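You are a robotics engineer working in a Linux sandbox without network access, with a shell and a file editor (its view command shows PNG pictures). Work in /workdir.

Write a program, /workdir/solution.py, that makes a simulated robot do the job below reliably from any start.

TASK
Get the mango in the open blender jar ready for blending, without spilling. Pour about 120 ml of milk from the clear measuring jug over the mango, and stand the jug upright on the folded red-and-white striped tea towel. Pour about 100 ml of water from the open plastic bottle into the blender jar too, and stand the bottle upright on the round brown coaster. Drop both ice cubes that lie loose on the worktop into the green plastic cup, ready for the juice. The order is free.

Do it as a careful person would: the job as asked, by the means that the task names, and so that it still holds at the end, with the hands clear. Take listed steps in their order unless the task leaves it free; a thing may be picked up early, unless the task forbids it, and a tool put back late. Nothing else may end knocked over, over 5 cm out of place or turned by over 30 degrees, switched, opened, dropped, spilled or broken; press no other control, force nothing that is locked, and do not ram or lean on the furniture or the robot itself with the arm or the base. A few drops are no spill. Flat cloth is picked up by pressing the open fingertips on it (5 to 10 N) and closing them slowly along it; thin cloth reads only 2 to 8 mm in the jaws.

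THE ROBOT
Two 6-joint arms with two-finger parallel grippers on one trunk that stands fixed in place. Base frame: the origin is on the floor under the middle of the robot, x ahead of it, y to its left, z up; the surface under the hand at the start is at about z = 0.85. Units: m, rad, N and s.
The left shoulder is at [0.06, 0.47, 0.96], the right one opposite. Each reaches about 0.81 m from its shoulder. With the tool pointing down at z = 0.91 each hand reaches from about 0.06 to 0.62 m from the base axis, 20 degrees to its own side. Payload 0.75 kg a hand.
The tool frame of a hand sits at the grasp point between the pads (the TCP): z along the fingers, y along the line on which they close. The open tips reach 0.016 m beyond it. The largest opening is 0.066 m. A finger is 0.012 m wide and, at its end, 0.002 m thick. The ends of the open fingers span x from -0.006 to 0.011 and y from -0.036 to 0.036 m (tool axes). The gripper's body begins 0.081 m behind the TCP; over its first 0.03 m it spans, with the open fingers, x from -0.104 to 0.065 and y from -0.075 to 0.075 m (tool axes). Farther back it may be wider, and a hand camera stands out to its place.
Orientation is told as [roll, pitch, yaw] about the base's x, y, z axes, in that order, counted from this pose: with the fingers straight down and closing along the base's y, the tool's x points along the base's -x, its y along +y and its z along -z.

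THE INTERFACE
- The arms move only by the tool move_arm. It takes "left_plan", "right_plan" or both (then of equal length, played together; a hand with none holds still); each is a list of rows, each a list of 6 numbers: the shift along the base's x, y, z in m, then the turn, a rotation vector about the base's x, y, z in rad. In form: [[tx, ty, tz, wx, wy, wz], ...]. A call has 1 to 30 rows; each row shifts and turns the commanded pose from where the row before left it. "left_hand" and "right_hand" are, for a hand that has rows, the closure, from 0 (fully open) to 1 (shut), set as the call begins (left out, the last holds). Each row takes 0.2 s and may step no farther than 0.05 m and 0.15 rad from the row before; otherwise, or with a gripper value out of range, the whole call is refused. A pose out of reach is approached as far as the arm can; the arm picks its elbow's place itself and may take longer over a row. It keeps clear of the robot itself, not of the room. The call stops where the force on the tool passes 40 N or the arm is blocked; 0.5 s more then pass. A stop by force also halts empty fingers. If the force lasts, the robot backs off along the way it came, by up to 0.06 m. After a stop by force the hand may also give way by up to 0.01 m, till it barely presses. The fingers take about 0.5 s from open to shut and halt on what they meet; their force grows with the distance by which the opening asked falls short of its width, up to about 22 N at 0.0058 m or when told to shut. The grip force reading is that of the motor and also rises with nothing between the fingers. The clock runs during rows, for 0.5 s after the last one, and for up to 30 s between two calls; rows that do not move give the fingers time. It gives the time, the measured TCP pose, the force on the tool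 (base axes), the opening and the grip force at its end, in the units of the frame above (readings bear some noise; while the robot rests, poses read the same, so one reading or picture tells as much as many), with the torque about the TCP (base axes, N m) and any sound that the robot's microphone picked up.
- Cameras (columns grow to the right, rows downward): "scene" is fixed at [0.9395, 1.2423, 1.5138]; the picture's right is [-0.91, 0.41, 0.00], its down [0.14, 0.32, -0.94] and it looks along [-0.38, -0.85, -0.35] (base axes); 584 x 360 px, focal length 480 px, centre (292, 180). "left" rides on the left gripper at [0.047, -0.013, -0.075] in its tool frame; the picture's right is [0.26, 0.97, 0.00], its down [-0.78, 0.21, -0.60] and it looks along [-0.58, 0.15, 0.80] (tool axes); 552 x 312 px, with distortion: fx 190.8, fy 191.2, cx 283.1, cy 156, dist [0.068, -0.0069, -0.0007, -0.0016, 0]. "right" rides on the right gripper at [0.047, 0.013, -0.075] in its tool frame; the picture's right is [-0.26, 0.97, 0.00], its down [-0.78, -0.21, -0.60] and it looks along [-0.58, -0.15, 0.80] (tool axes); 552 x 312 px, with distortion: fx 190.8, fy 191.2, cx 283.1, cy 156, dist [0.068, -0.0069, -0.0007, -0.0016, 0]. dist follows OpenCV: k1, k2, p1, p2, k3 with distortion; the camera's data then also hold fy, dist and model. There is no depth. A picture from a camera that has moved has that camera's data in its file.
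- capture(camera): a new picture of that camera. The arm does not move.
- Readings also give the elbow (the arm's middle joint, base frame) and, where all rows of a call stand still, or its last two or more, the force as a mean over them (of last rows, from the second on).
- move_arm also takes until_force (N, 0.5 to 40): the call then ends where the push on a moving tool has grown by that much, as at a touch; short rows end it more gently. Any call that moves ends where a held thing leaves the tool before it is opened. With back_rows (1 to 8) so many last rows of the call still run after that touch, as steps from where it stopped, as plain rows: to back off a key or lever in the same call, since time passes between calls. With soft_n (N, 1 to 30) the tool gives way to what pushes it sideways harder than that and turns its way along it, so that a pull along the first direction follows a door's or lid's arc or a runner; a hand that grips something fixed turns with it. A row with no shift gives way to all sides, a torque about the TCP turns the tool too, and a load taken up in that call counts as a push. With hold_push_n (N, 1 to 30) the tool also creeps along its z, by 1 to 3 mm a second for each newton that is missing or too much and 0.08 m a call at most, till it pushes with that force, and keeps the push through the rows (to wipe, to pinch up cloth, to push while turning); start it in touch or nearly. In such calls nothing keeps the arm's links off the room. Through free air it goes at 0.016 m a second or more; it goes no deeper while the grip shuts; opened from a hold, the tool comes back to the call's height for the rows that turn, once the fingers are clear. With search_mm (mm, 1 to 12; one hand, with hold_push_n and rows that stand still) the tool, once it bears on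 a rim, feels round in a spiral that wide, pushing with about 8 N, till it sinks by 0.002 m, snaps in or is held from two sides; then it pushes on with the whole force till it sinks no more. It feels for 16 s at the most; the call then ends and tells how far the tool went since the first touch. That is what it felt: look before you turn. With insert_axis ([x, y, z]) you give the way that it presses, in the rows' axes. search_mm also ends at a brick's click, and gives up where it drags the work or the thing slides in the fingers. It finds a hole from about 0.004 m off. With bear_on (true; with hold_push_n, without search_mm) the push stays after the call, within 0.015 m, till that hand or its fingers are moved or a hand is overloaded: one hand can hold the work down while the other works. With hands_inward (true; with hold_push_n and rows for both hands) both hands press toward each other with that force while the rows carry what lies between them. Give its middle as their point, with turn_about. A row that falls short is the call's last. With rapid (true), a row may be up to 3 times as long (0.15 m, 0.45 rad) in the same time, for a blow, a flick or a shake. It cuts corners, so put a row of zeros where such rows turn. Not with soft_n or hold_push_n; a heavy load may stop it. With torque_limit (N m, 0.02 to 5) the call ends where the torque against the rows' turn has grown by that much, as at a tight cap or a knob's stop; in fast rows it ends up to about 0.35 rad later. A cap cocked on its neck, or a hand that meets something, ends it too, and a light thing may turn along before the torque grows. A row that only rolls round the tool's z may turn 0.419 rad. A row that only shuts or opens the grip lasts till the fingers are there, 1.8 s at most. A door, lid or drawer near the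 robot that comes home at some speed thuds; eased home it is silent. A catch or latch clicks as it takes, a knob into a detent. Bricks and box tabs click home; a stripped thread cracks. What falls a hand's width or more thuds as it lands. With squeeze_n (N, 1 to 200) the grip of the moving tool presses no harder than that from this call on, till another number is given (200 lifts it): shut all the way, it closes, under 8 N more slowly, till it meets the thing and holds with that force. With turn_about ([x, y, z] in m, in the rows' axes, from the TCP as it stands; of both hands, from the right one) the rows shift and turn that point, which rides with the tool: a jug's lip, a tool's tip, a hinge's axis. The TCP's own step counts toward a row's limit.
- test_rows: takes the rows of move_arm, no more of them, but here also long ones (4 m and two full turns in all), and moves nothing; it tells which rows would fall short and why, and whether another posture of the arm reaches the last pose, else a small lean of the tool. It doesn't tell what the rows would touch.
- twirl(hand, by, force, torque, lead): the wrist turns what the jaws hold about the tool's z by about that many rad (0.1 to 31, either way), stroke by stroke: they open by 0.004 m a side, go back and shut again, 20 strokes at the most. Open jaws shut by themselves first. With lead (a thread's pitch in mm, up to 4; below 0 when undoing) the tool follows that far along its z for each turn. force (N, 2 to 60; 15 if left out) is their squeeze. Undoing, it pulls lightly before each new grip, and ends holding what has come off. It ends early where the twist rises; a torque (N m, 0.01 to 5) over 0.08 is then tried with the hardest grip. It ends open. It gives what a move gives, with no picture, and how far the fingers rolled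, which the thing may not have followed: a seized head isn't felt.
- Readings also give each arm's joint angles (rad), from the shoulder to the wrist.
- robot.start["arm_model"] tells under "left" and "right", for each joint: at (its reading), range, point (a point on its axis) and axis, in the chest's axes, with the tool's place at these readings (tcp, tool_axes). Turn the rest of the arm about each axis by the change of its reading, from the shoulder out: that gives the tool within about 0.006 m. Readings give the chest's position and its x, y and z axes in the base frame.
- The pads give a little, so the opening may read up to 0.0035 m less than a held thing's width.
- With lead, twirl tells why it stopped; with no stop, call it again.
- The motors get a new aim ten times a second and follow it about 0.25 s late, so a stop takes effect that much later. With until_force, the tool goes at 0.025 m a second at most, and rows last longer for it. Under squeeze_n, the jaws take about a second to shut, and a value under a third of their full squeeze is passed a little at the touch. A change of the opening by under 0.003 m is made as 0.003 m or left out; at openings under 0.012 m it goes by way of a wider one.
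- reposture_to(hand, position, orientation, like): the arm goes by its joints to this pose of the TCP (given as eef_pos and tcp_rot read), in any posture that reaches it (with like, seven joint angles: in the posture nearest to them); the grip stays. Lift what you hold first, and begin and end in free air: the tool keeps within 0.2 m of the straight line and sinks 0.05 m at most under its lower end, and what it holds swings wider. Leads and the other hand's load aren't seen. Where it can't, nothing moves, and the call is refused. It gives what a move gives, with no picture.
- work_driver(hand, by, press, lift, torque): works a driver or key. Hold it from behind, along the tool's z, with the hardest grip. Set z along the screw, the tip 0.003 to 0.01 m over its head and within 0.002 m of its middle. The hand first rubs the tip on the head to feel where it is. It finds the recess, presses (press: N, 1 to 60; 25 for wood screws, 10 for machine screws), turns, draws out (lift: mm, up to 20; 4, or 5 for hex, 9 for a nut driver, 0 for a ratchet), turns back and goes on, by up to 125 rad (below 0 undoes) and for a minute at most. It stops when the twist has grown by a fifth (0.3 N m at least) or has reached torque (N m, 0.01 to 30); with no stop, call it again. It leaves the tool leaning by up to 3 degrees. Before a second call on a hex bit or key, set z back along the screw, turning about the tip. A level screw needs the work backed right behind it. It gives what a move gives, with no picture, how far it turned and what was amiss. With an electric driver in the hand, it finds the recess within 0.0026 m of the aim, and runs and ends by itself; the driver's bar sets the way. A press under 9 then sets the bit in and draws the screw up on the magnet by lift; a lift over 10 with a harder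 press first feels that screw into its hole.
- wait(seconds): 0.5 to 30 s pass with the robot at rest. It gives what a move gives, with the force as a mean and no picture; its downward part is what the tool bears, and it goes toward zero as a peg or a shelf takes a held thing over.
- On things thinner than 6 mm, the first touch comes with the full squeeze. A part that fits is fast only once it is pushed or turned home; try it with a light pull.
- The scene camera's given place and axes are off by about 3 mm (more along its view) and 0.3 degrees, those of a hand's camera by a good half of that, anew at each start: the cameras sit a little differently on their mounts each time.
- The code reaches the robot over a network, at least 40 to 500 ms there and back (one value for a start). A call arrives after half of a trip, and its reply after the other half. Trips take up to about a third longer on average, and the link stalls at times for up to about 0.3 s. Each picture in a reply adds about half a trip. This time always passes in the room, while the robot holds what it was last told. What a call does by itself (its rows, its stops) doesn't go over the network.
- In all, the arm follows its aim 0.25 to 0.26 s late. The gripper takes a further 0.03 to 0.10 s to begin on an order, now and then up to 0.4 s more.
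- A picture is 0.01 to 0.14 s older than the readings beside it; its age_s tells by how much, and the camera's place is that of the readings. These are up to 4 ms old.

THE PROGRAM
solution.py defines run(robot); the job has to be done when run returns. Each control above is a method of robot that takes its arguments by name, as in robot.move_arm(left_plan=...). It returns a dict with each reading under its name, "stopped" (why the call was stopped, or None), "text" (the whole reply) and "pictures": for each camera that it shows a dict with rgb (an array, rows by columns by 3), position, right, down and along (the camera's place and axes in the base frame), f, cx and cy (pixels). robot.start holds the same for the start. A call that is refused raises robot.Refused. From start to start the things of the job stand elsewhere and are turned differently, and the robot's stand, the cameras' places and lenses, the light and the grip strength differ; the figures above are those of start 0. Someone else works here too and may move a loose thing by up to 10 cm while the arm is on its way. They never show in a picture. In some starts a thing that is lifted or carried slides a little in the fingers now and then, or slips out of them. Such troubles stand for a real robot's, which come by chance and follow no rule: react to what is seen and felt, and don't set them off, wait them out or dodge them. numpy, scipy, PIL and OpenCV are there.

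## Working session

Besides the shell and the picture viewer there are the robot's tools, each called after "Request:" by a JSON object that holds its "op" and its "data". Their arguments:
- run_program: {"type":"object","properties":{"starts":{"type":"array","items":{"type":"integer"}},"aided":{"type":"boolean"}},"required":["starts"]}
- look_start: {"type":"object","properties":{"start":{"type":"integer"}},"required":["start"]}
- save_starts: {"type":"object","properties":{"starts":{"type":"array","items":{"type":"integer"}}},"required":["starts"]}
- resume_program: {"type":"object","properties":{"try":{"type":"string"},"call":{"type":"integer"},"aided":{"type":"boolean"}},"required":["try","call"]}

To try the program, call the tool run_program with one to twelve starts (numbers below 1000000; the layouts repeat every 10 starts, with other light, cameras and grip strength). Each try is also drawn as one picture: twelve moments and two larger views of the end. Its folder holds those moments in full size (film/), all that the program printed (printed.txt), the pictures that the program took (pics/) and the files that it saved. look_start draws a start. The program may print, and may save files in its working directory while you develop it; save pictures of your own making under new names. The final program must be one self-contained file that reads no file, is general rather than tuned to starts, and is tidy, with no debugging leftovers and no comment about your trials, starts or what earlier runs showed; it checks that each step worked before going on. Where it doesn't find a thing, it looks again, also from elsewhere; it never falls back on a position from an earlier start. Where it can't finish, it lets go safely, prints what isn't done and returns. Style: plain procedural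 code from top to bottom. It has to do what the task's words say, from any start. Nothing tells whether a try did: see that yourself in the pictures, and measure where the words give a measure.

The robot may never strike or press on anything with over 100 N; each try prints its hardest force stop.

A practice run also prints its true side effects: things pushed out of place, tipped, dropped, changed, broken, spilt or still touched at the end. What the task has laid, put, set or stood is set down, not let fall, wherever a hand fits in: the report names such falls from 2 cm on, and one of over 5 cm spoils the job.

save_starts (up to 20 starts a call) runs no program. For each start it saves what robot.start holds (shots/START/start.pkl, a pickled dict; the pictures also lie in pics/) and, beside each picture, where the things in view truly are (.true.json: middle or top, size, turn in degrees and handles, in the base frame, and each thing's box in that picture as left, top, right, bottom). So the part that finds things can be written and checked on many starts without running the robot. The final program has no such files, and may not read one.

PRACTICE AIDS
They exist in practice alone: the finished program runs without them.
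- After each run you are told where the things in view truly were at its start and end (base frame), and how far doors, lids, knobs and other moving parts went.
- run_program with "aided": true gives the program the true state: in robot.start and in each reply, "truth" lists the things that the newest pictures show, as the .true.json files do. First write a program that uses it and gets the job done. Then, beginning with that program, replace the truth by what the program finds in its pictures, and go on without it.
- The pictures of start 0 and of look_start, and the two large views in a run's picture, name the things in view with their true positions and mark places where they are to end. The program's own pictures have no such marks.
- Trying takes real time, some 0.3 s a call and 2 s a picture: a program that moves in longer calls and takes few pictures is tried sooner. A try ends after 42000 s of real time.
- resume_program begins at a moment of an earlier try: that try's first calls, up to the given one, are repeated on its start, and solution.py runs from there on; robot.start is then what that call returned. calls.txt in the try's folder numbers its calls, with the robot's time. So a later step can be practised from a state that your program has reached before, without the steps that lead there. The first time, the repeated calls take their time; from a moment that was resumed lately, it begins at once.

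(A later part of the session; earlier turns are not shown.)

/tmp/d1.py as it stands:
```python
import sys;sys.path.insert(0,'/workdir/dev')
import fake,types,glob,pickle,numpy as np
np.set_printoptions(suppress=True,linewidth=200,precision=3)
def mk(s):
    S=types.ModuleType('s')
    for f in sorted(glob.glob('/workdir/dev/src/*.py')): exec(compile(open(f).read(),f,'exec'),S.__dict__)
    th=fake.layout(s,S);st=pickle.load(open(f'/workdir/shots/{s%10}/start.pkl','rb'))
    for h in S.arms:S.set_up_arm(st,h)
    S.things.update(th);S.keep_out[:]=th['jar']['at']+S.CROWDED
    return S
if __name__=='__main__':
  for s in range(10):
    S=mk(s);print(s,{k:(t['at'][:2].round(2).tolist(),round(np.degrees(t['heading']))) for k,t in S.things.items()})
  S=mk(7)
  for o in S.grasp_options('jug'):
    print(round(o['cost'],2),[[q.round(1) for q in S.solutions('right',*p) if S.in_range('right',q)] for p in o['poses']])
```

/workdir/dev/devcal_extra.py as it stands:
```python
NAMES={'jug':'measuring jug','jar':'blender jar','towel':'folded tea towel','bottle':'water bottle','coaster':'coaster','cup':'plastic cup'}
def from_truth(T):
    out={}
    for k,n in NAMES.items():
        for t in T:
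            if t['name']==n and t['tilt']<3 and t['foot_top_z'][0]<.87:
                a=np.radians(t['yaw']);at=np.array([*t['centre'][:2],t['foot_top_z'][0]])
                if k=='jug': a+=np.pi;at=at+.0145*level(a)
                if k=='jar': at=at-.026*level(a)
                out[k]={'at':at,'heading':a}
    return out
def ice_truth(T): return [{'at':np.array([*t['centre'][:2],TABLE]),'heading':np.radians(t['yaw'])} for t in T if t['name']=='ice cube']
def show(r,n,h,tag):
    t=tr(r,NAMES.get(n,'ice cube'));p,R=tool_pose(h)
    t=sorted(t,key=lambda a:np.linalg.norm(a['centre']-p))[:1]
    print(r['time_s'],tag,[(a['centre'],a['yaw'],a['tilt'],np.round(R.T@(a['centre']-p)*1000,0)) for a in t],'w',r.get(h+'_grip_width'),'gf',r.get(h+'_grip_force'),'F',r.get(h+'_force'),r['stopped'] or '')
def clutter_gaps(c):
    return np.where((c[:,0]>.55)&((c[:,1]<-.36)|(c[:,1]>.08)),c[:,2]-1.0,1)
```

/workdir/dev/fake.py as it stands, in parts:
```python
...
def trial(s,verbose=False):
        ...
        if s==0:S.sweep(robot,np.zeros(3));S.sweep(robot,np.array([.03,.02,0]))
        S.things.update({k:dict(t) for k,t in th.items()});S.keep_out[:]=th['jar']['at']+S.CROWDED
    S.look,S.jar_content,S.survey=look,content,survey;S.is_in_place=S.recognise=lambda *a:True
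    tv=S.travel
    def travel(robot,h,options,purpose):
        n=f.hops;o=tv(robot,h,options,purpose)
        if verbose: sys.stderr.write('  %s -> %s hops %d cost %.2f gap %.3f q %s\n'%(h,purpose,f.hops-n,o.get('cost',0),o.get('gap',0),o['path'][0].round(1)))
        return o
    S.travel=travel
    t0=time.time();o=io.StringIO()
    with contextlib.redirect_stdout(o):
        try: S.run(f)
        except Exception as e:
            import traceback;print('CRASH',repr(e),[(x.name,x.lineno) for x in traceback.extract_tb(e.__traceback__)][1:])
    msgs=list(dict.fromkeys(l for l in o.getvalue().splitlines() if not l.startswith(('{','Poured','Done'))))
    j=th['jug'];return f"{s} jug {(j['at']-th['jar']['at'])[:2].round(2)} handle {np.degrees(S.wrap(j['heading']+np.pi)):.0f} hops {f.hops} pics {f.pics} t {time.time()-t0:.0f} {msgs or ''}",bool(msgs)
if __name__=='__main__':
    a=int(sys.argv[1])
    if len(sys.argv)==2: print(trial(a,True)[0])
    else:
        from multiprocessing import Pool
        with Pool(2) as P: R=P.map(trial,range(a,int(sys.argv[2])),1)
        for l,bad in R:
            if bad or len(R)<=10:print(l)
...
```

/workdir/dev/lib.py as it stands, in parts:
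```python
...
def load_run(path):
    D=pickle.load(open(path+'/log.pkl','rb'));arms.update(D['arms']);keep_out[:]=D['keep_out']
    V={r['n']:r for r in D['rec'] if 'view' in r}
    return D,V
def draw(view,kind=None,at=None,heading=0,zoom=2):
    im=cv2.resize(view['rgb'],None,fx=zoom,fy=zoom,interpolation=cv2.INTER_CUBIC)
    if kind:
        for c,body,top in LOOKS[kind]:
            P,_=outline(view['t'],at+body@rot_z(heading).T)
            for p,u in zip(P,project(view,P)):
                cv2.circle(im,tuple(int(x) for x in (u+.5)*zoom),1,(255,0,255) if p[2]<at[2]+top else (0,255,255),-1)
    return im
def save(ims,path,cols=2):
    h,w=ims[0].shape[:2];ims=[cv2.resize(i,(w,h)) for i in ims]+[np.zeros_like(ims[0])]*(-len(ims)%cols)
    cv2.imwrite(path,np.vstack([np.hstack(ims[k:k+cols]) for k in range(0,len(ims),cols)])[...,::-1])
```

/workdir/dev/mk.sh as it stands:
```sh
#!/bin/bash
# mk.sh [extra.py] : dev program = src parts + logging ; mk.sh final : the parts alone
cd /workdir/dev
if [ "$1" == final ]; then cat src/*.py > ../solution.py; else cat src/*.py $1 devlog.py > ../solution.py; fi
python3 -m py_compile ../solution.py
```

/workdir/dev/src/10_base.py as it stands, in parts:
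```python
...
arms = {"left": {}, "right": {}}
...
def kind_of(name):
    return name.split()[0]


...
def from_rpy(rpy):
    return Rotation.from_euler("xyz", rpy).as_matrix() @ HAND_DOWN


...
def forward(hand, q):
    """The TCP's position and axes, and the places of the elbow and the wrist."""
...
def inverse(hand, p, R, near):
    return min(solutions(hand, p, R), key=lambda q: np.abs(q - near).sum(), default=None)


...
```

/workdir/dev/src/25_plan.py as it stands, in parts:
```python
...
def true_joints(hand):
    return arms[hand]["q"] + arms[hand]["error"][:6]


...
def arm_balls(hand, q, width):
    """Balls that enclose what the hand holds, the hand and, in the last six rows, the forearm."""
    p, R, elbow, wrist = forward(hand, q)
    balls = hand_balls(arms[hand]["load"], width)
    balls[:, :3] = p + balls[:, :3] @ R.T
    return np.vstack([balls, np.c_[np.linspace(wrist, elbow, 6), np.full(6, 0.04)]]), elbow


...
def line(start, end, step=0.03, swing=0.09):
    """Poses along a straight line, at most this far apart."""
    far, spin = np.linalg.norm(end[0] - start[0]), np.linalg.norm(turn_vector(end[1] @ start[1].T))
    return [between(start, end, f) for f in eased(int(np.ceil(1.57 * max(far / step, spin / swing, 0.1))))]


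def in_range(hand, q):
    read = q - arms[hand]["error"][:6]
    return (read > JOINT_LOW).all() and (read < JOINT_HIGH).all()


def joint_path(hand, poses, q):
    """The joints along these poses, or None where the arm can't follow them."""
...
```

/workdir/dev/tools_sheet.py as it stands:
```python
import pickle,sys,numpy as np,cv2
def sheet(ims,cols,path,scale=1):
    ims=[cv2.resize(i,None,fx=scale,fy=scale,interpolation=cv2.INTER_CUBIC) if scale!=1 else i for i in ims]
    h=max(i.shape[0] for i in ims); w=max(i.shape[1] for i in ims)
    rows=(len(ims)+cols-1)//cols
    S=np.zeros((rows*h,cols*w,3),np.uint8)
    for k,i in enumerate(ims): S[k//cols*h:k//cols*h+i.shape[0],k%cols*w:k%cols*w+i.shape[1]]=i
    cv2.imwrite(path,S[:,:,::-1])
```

View /workdir/runs/018_start7/film.png

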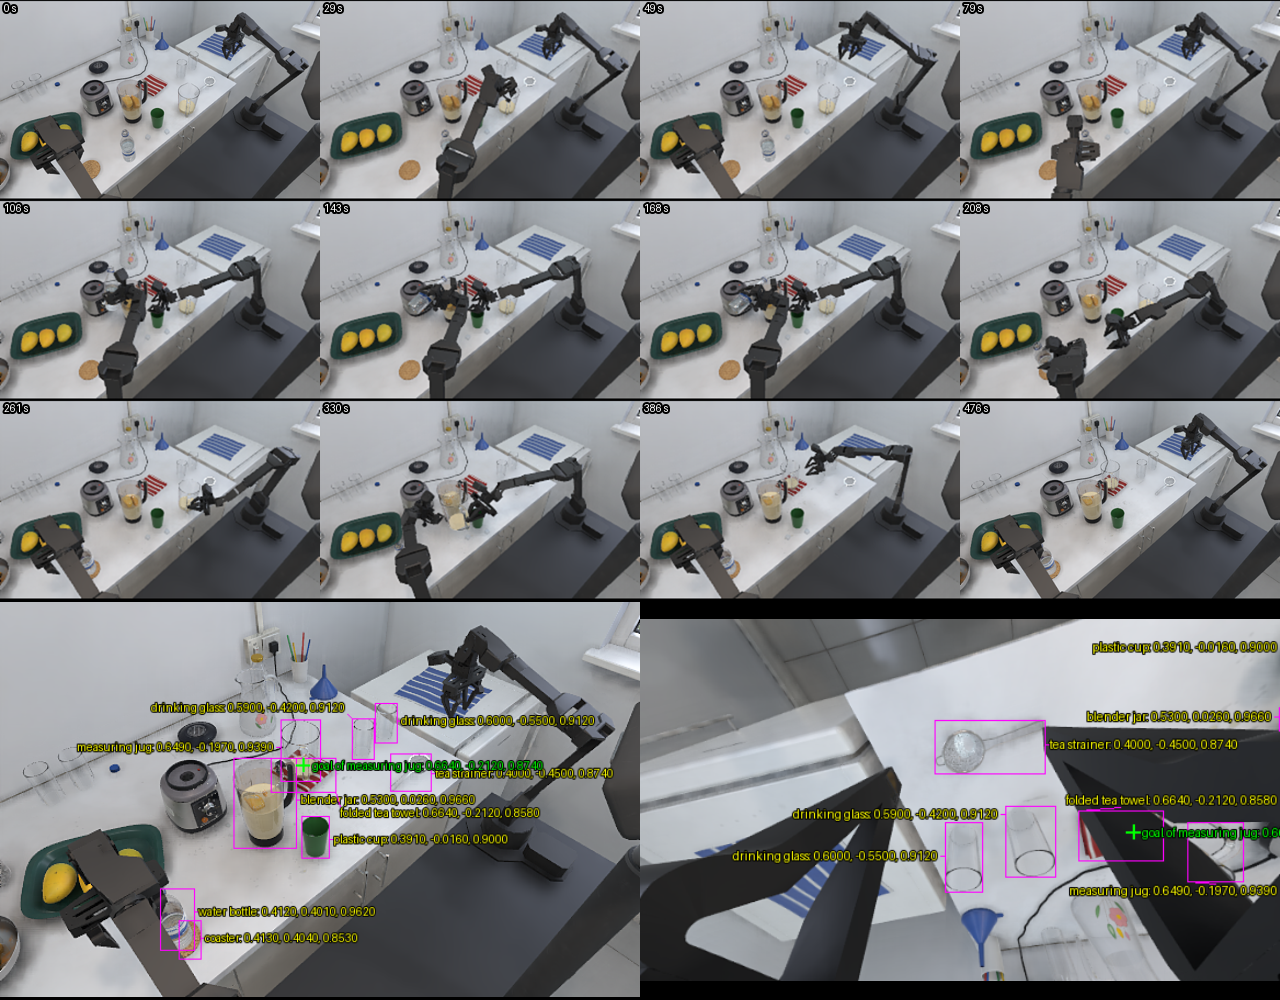

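```bash
cd /workdir; export OMP_NUM_THREADS=1 OPENBLAS_NUM_THREADS=1
cat > /tmp/v1.py <<'E'
exec(open('/workdir/dev/lib.py').read())
ims=[]
D,V=load_run(f'/workdir/runs/018_start7')
for n,k in ((51,'jar'),(154,'jar'),(137,'jug'),(200,'towel'),(261,'ice cube 2'),(273,'cup')):
    t=V[n]['things'][k];ims.append(draw(V[n]['view'],kind_of(k),t['at'],t['heading'],zoom=1.5))
save(ims,'/tmp/o.png')
E
python3 /tmp/v1.py
```

```text
(no output)
```

View /tmp/o.png

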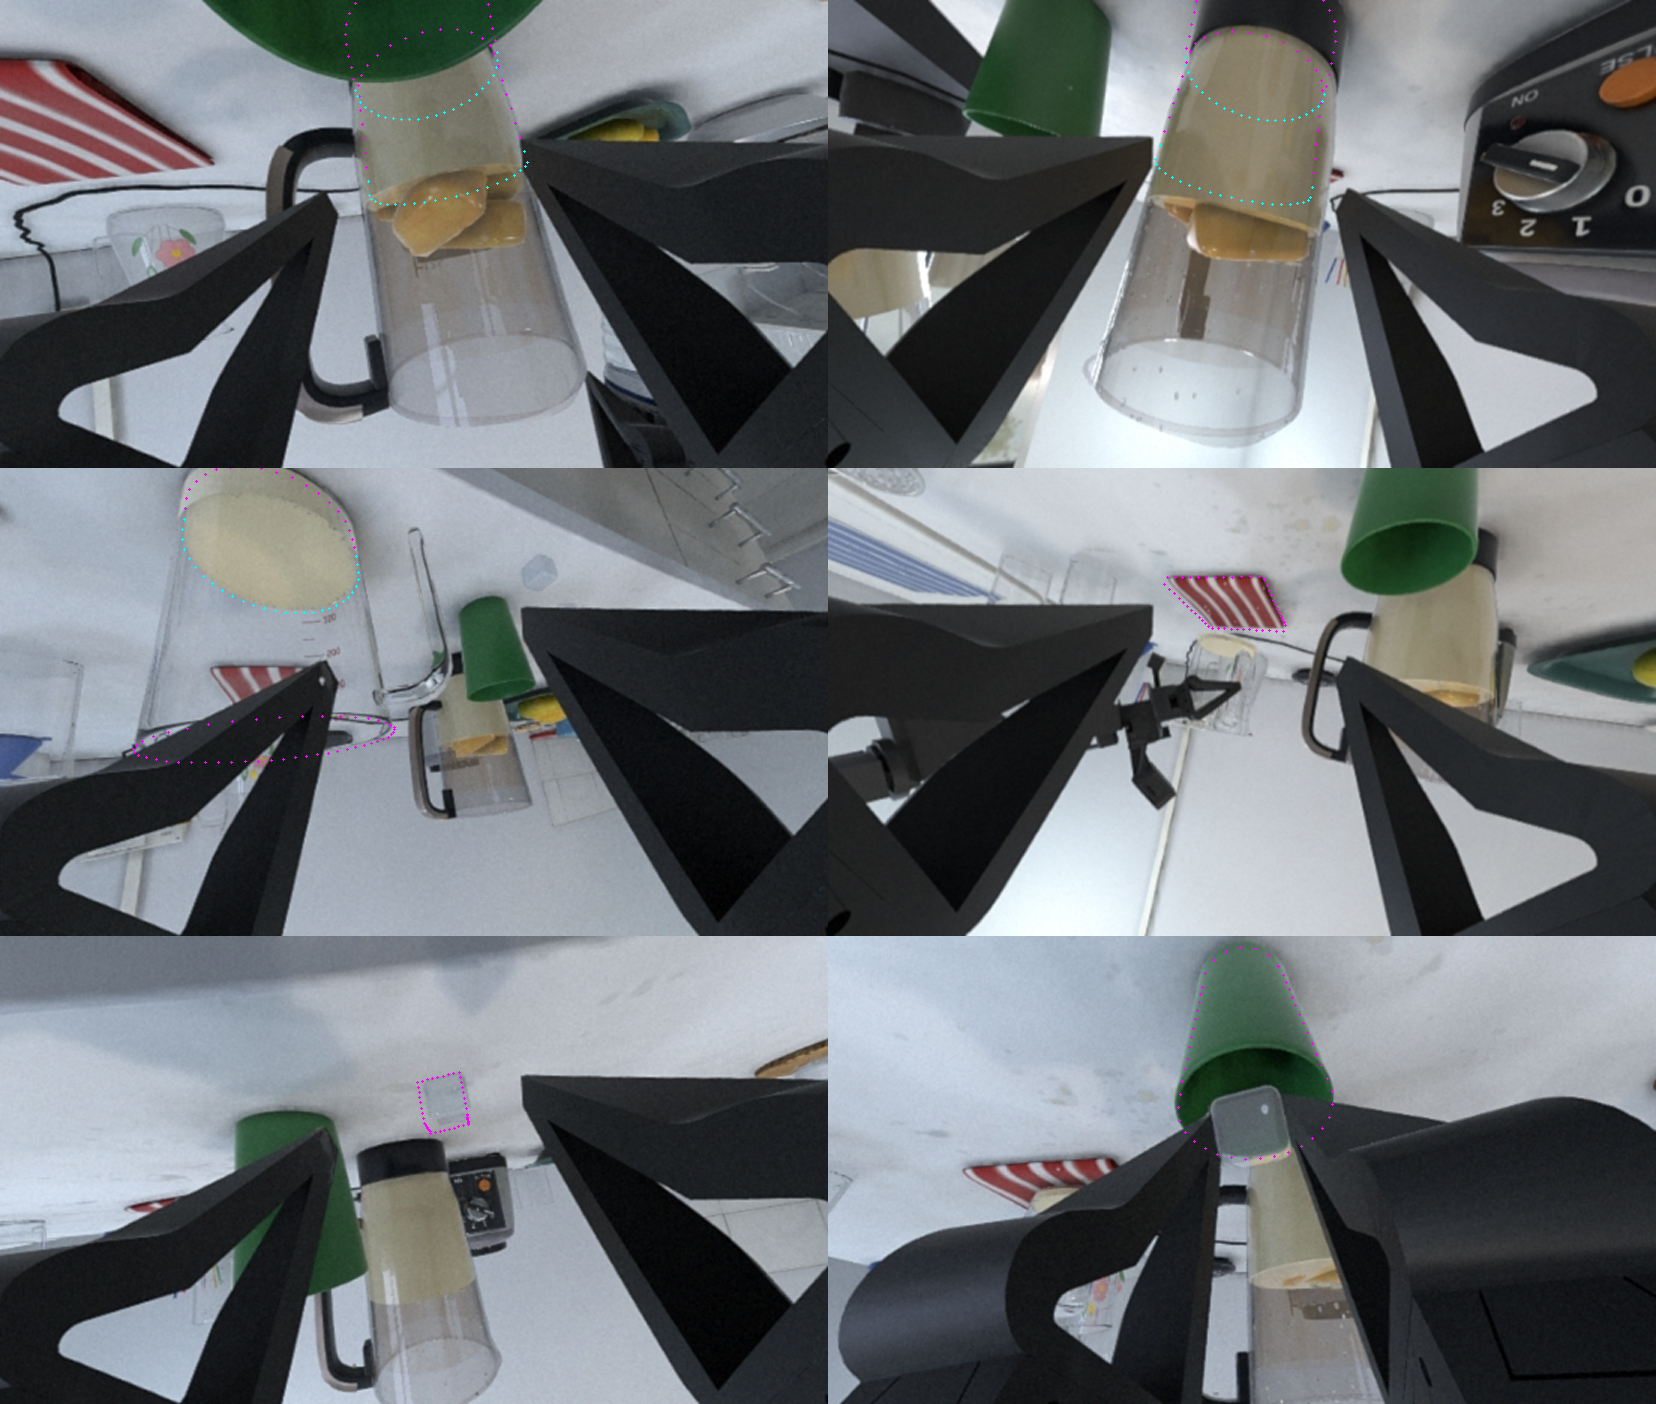

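```bash
cd /tmp; export OMP_NUM_THREADS=1 OPENBLAS_NUM_THREADS=1
cat > /tmp/d5.py <<'E'
from d1 import *
S=mk(0);h='left';q=S.arms[h]['home'];cur=S.forward(h,q)[:2];Q=[q]
for x,y,z,r,p,yw in S.SURVEY:
    nxt=(np.array([x,y,z]),S.from_rpy([r,p,yw]));q=S.joint_path(h,S.line(cur,nxt,.045,.14),q)[-1];cur=nxt;Q.append(q.round(2))
    print(q.round(2).tolist(),S.inverse('right',np.array([x,-y,z]),S.from_rpy([-r,p,-yw]),q).round(2))
Q.append(Q[0])
for d in ([0]*6,[.12,0,0,0,-.1,.3],[-.12,0,0,0,-.1,.4],[-.12,0,-.05,0,-.1,.4]):
  P=[Q[0]]+[q+d for q in Q[1:-1]]+[Q[0]]
  print(d,['%.3f'%min((lambda b:(b[:,2]-b[:,3]).min())(S.arm_balls(h,a+f*(b-a),.066)[0])-.85 for f in np.linspace(0,1,12)) for a,b in zip(P,P[1:])],[S.in_range(h,q) for q in P].count(False))
E
python3 d5.py
```

```text
[0.4, -0.45, 1.74, -0.03, 1.94, -0.31] [ 0.4  -0.45  1.74 -0.03  1.94 -0.31]
[0.01, 0.14, 1.12, 0.16, 2.11, -1.34] [ 0.01  0.14  1.12  0.16  2.11 -1.34]
[0.48, 0.15, 1.17, -0.26, 1.43, -0.08] [ 0.48  0.15  1.17 -0.26  1.43 -0.08]
[0.51, -0.21, 1.29, 0.2, 1.75, 0.76] [ 0.51 -0.21  1.29  0.2   1.75  0.76]
[1.27, -0.14, 1.53, -0.26, 1.92, 0.7] [ 1.27 -0.14  1.53 -0.26  1.92  0.7 ]
[0.85, 0.2, 1.07, 0.11, 1.65, -0.43] [ 0.85  0.2   1.07  0.11  1.65 -0.43]
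[1.15, 0.14, 0.94, 0.11, 1.79, 0.67] [1.15 0.14 0.94 0.11 1.79 0.67]
[1.17, 0.45, 0.73, 0.15, 1.49, 0.85] [1.17 0.45 0.73 0.15 1.49 0.85]
[0, 0, 0, 0, 0, 0] ['0.274', '0.272', '0.260', '0.267', '0.251', '0.251', '0.270', '0.261', '0.261'] 0
[0.12, 0, 0, 0, -0.1, 0.3] ['0.272', '0.271', '0.264', '0.281', '0.253', '0.253', '0.273', '0.267', '0.267'] 0
[-0.12, 0, 0, 0, -0.1, 0.4] ['0.272', '0.271', '0.264', '0.283', '0.253', '0.253', '0.272', '0.267', '0.267'] 0
[-0.12, 0, -0.05, 0, -0.1, 0.4] ['0.287', '0.285', '0.280', '0.303', '0.269', '0.269', '0.290', '0.285', '0.285'] 0
```

```bash
cd /workdir/dev; export OMP_NUM_THREADS=1 OPENBLAS_NUM_THREADS=1
python3 - <<'E'
s=open('fake.py').read()
s=s.replace("""    S.travel=travel
""","""    S.travel=travel
    fo=S.follow
    def follow(robot,h,poses,*a,**k):
        if verbose and S.joint_path(h,poses,S.true_joints(h)) is None:
            import traceback;q=S.true_joints(h);P=[q]
            for p in poses:
                n=S.inverse(h,*p,P[-1])
                if n is None:break
                P.append(n)
            sys.stderr.write('FOLLOW FAILS %s %d/%d\\n%s\\n'%([x.name for x in traceback.extract_stack()][-5:],len(P)-1,len(poses),np.array(P).round(2)[[0,len(P)//2,-2,-1]]))
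        return fo(robot,h,poses,*a,**k)
    S.follow=follow
""")
open('fake.py','w').write(s)
E
for s in 10 14 16 18 84 98; do python3 fake.py $s 2>&1 | grep -B1 -A4 FOLLOW | head -6; done
```

```text
  right -> the jug hops 2 cost 5.75 gap 0.063 q [ 1.1 -0.2  2.2 -0.1  0.5  0.1]
FOLLOW FAILS ['serve', 'pick_up', 'pass_through', 'move', 'follow'] 14/14
[[ 1.13 -0.19  2.19 -0.05  0.45  0.08]
 [ 1.13 -0.19  2.44  0.31 -0.12 -0.28]
 [ 1.14 -0.01  2.61  0.07 -0.76 -0.04]
 [ 1.14 -0.01  2.62  0.06 -0.78 -0.03]]
  left -> the cup hops 2 cost 1.64 gap 0.032 q [ 1.1  0.7  0.7 -0.2  1.3  0.4]
FOLLOW FAILS ['run', 'fetch_ice', 'drop_in_cup', 'move', 'follow'] 4/6
[[ 1.06  0.83  0.68 -0.15  1.23  0.38]
 [ 1.06  0.85  0.6  -0.15  1.3   0.37]
 [ 1.06  0.87  0.49 -0.15  1.38  0.36]
 [ 1.06  0.96  0.25 -0.14  1.53  0.34]]
  right -> the jug hops 2 cost 5.90 gap 0.069 q [ 1.  -0.4  2.3 -0.   0.5  0. ]
FOLLOW FAILS ['serve', 'pick_up', 'pass_through', 'move', 'follow'] 12/12
[[ 1.01 -0.39  2.35 -0.02  0.49  0.03]
 [ 1.01 -0.41  2.58 -1.23  0.02  1.24]
 [ 1.01 -0.26  2.76  0.04 -0.57 -0.03]
 [ 1.01 -0.25  2.77  0.04 -0.6  -0.02]]
  left -> the cup hops 2 cost 1.82 gap 0.029 q [ 1.2  0.7  0.7 -0.   1.3  0.1]
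FOLLOW FAILS ['run', 'fetch_ice', 'drop_in_cup', 'move', 'follow'] 3/6
[[ 1.15  0.85  0.66 -0.05  1.22  0.11]
 [ 1.15  0.86  0.57 -0.05  1.29  0.11]
 [ 1.15  0.86  0.57 -0.05  1.29  0.11]
 [ 1.15  0.9   0.45 -0.04  1.38  0.11]]
  left -> the cup hops 2 cost 1.54 gap 0.034 q [ 1.1  0.6  0.8 -0.2  1.3  0.4]
FOLLOW FAILS ['run', 'fetch_ice', 'drop_in_cup', 'move', 'follow'] 5/6
[[ 1.06  0.79  0.76 -0.15  1.2   0.38]
 [ 1.06  0.81  0.61 -0.15  1.33  0.36]
 [ 1.06  0.85  0.49 -0.14  1.42  0.35]
 [ 1.06  0.9   0.33 -0.14  1.51  0.34]]
  left -> the cup hops 2 cost 1.62 gap 0.035 q [ 1.2  0.7  0.7 -0.2  1.4  0.5]
FOLLOW FAILS ['run', 'fetch_ice', 'drop_in_cup', 'move', 'follow'] 4/6
[[ 1.16  0.83  0.69 -0.19  1.25  0.49]
 [ 1.16  0.85  0.61 -0.19  1.32  0.48]
 [ 1.16  0.87  0.5  -0.19  1.4   0.46]
 [ 1.16  0.96  0.27 -0.18  1.54  0.44]]
```

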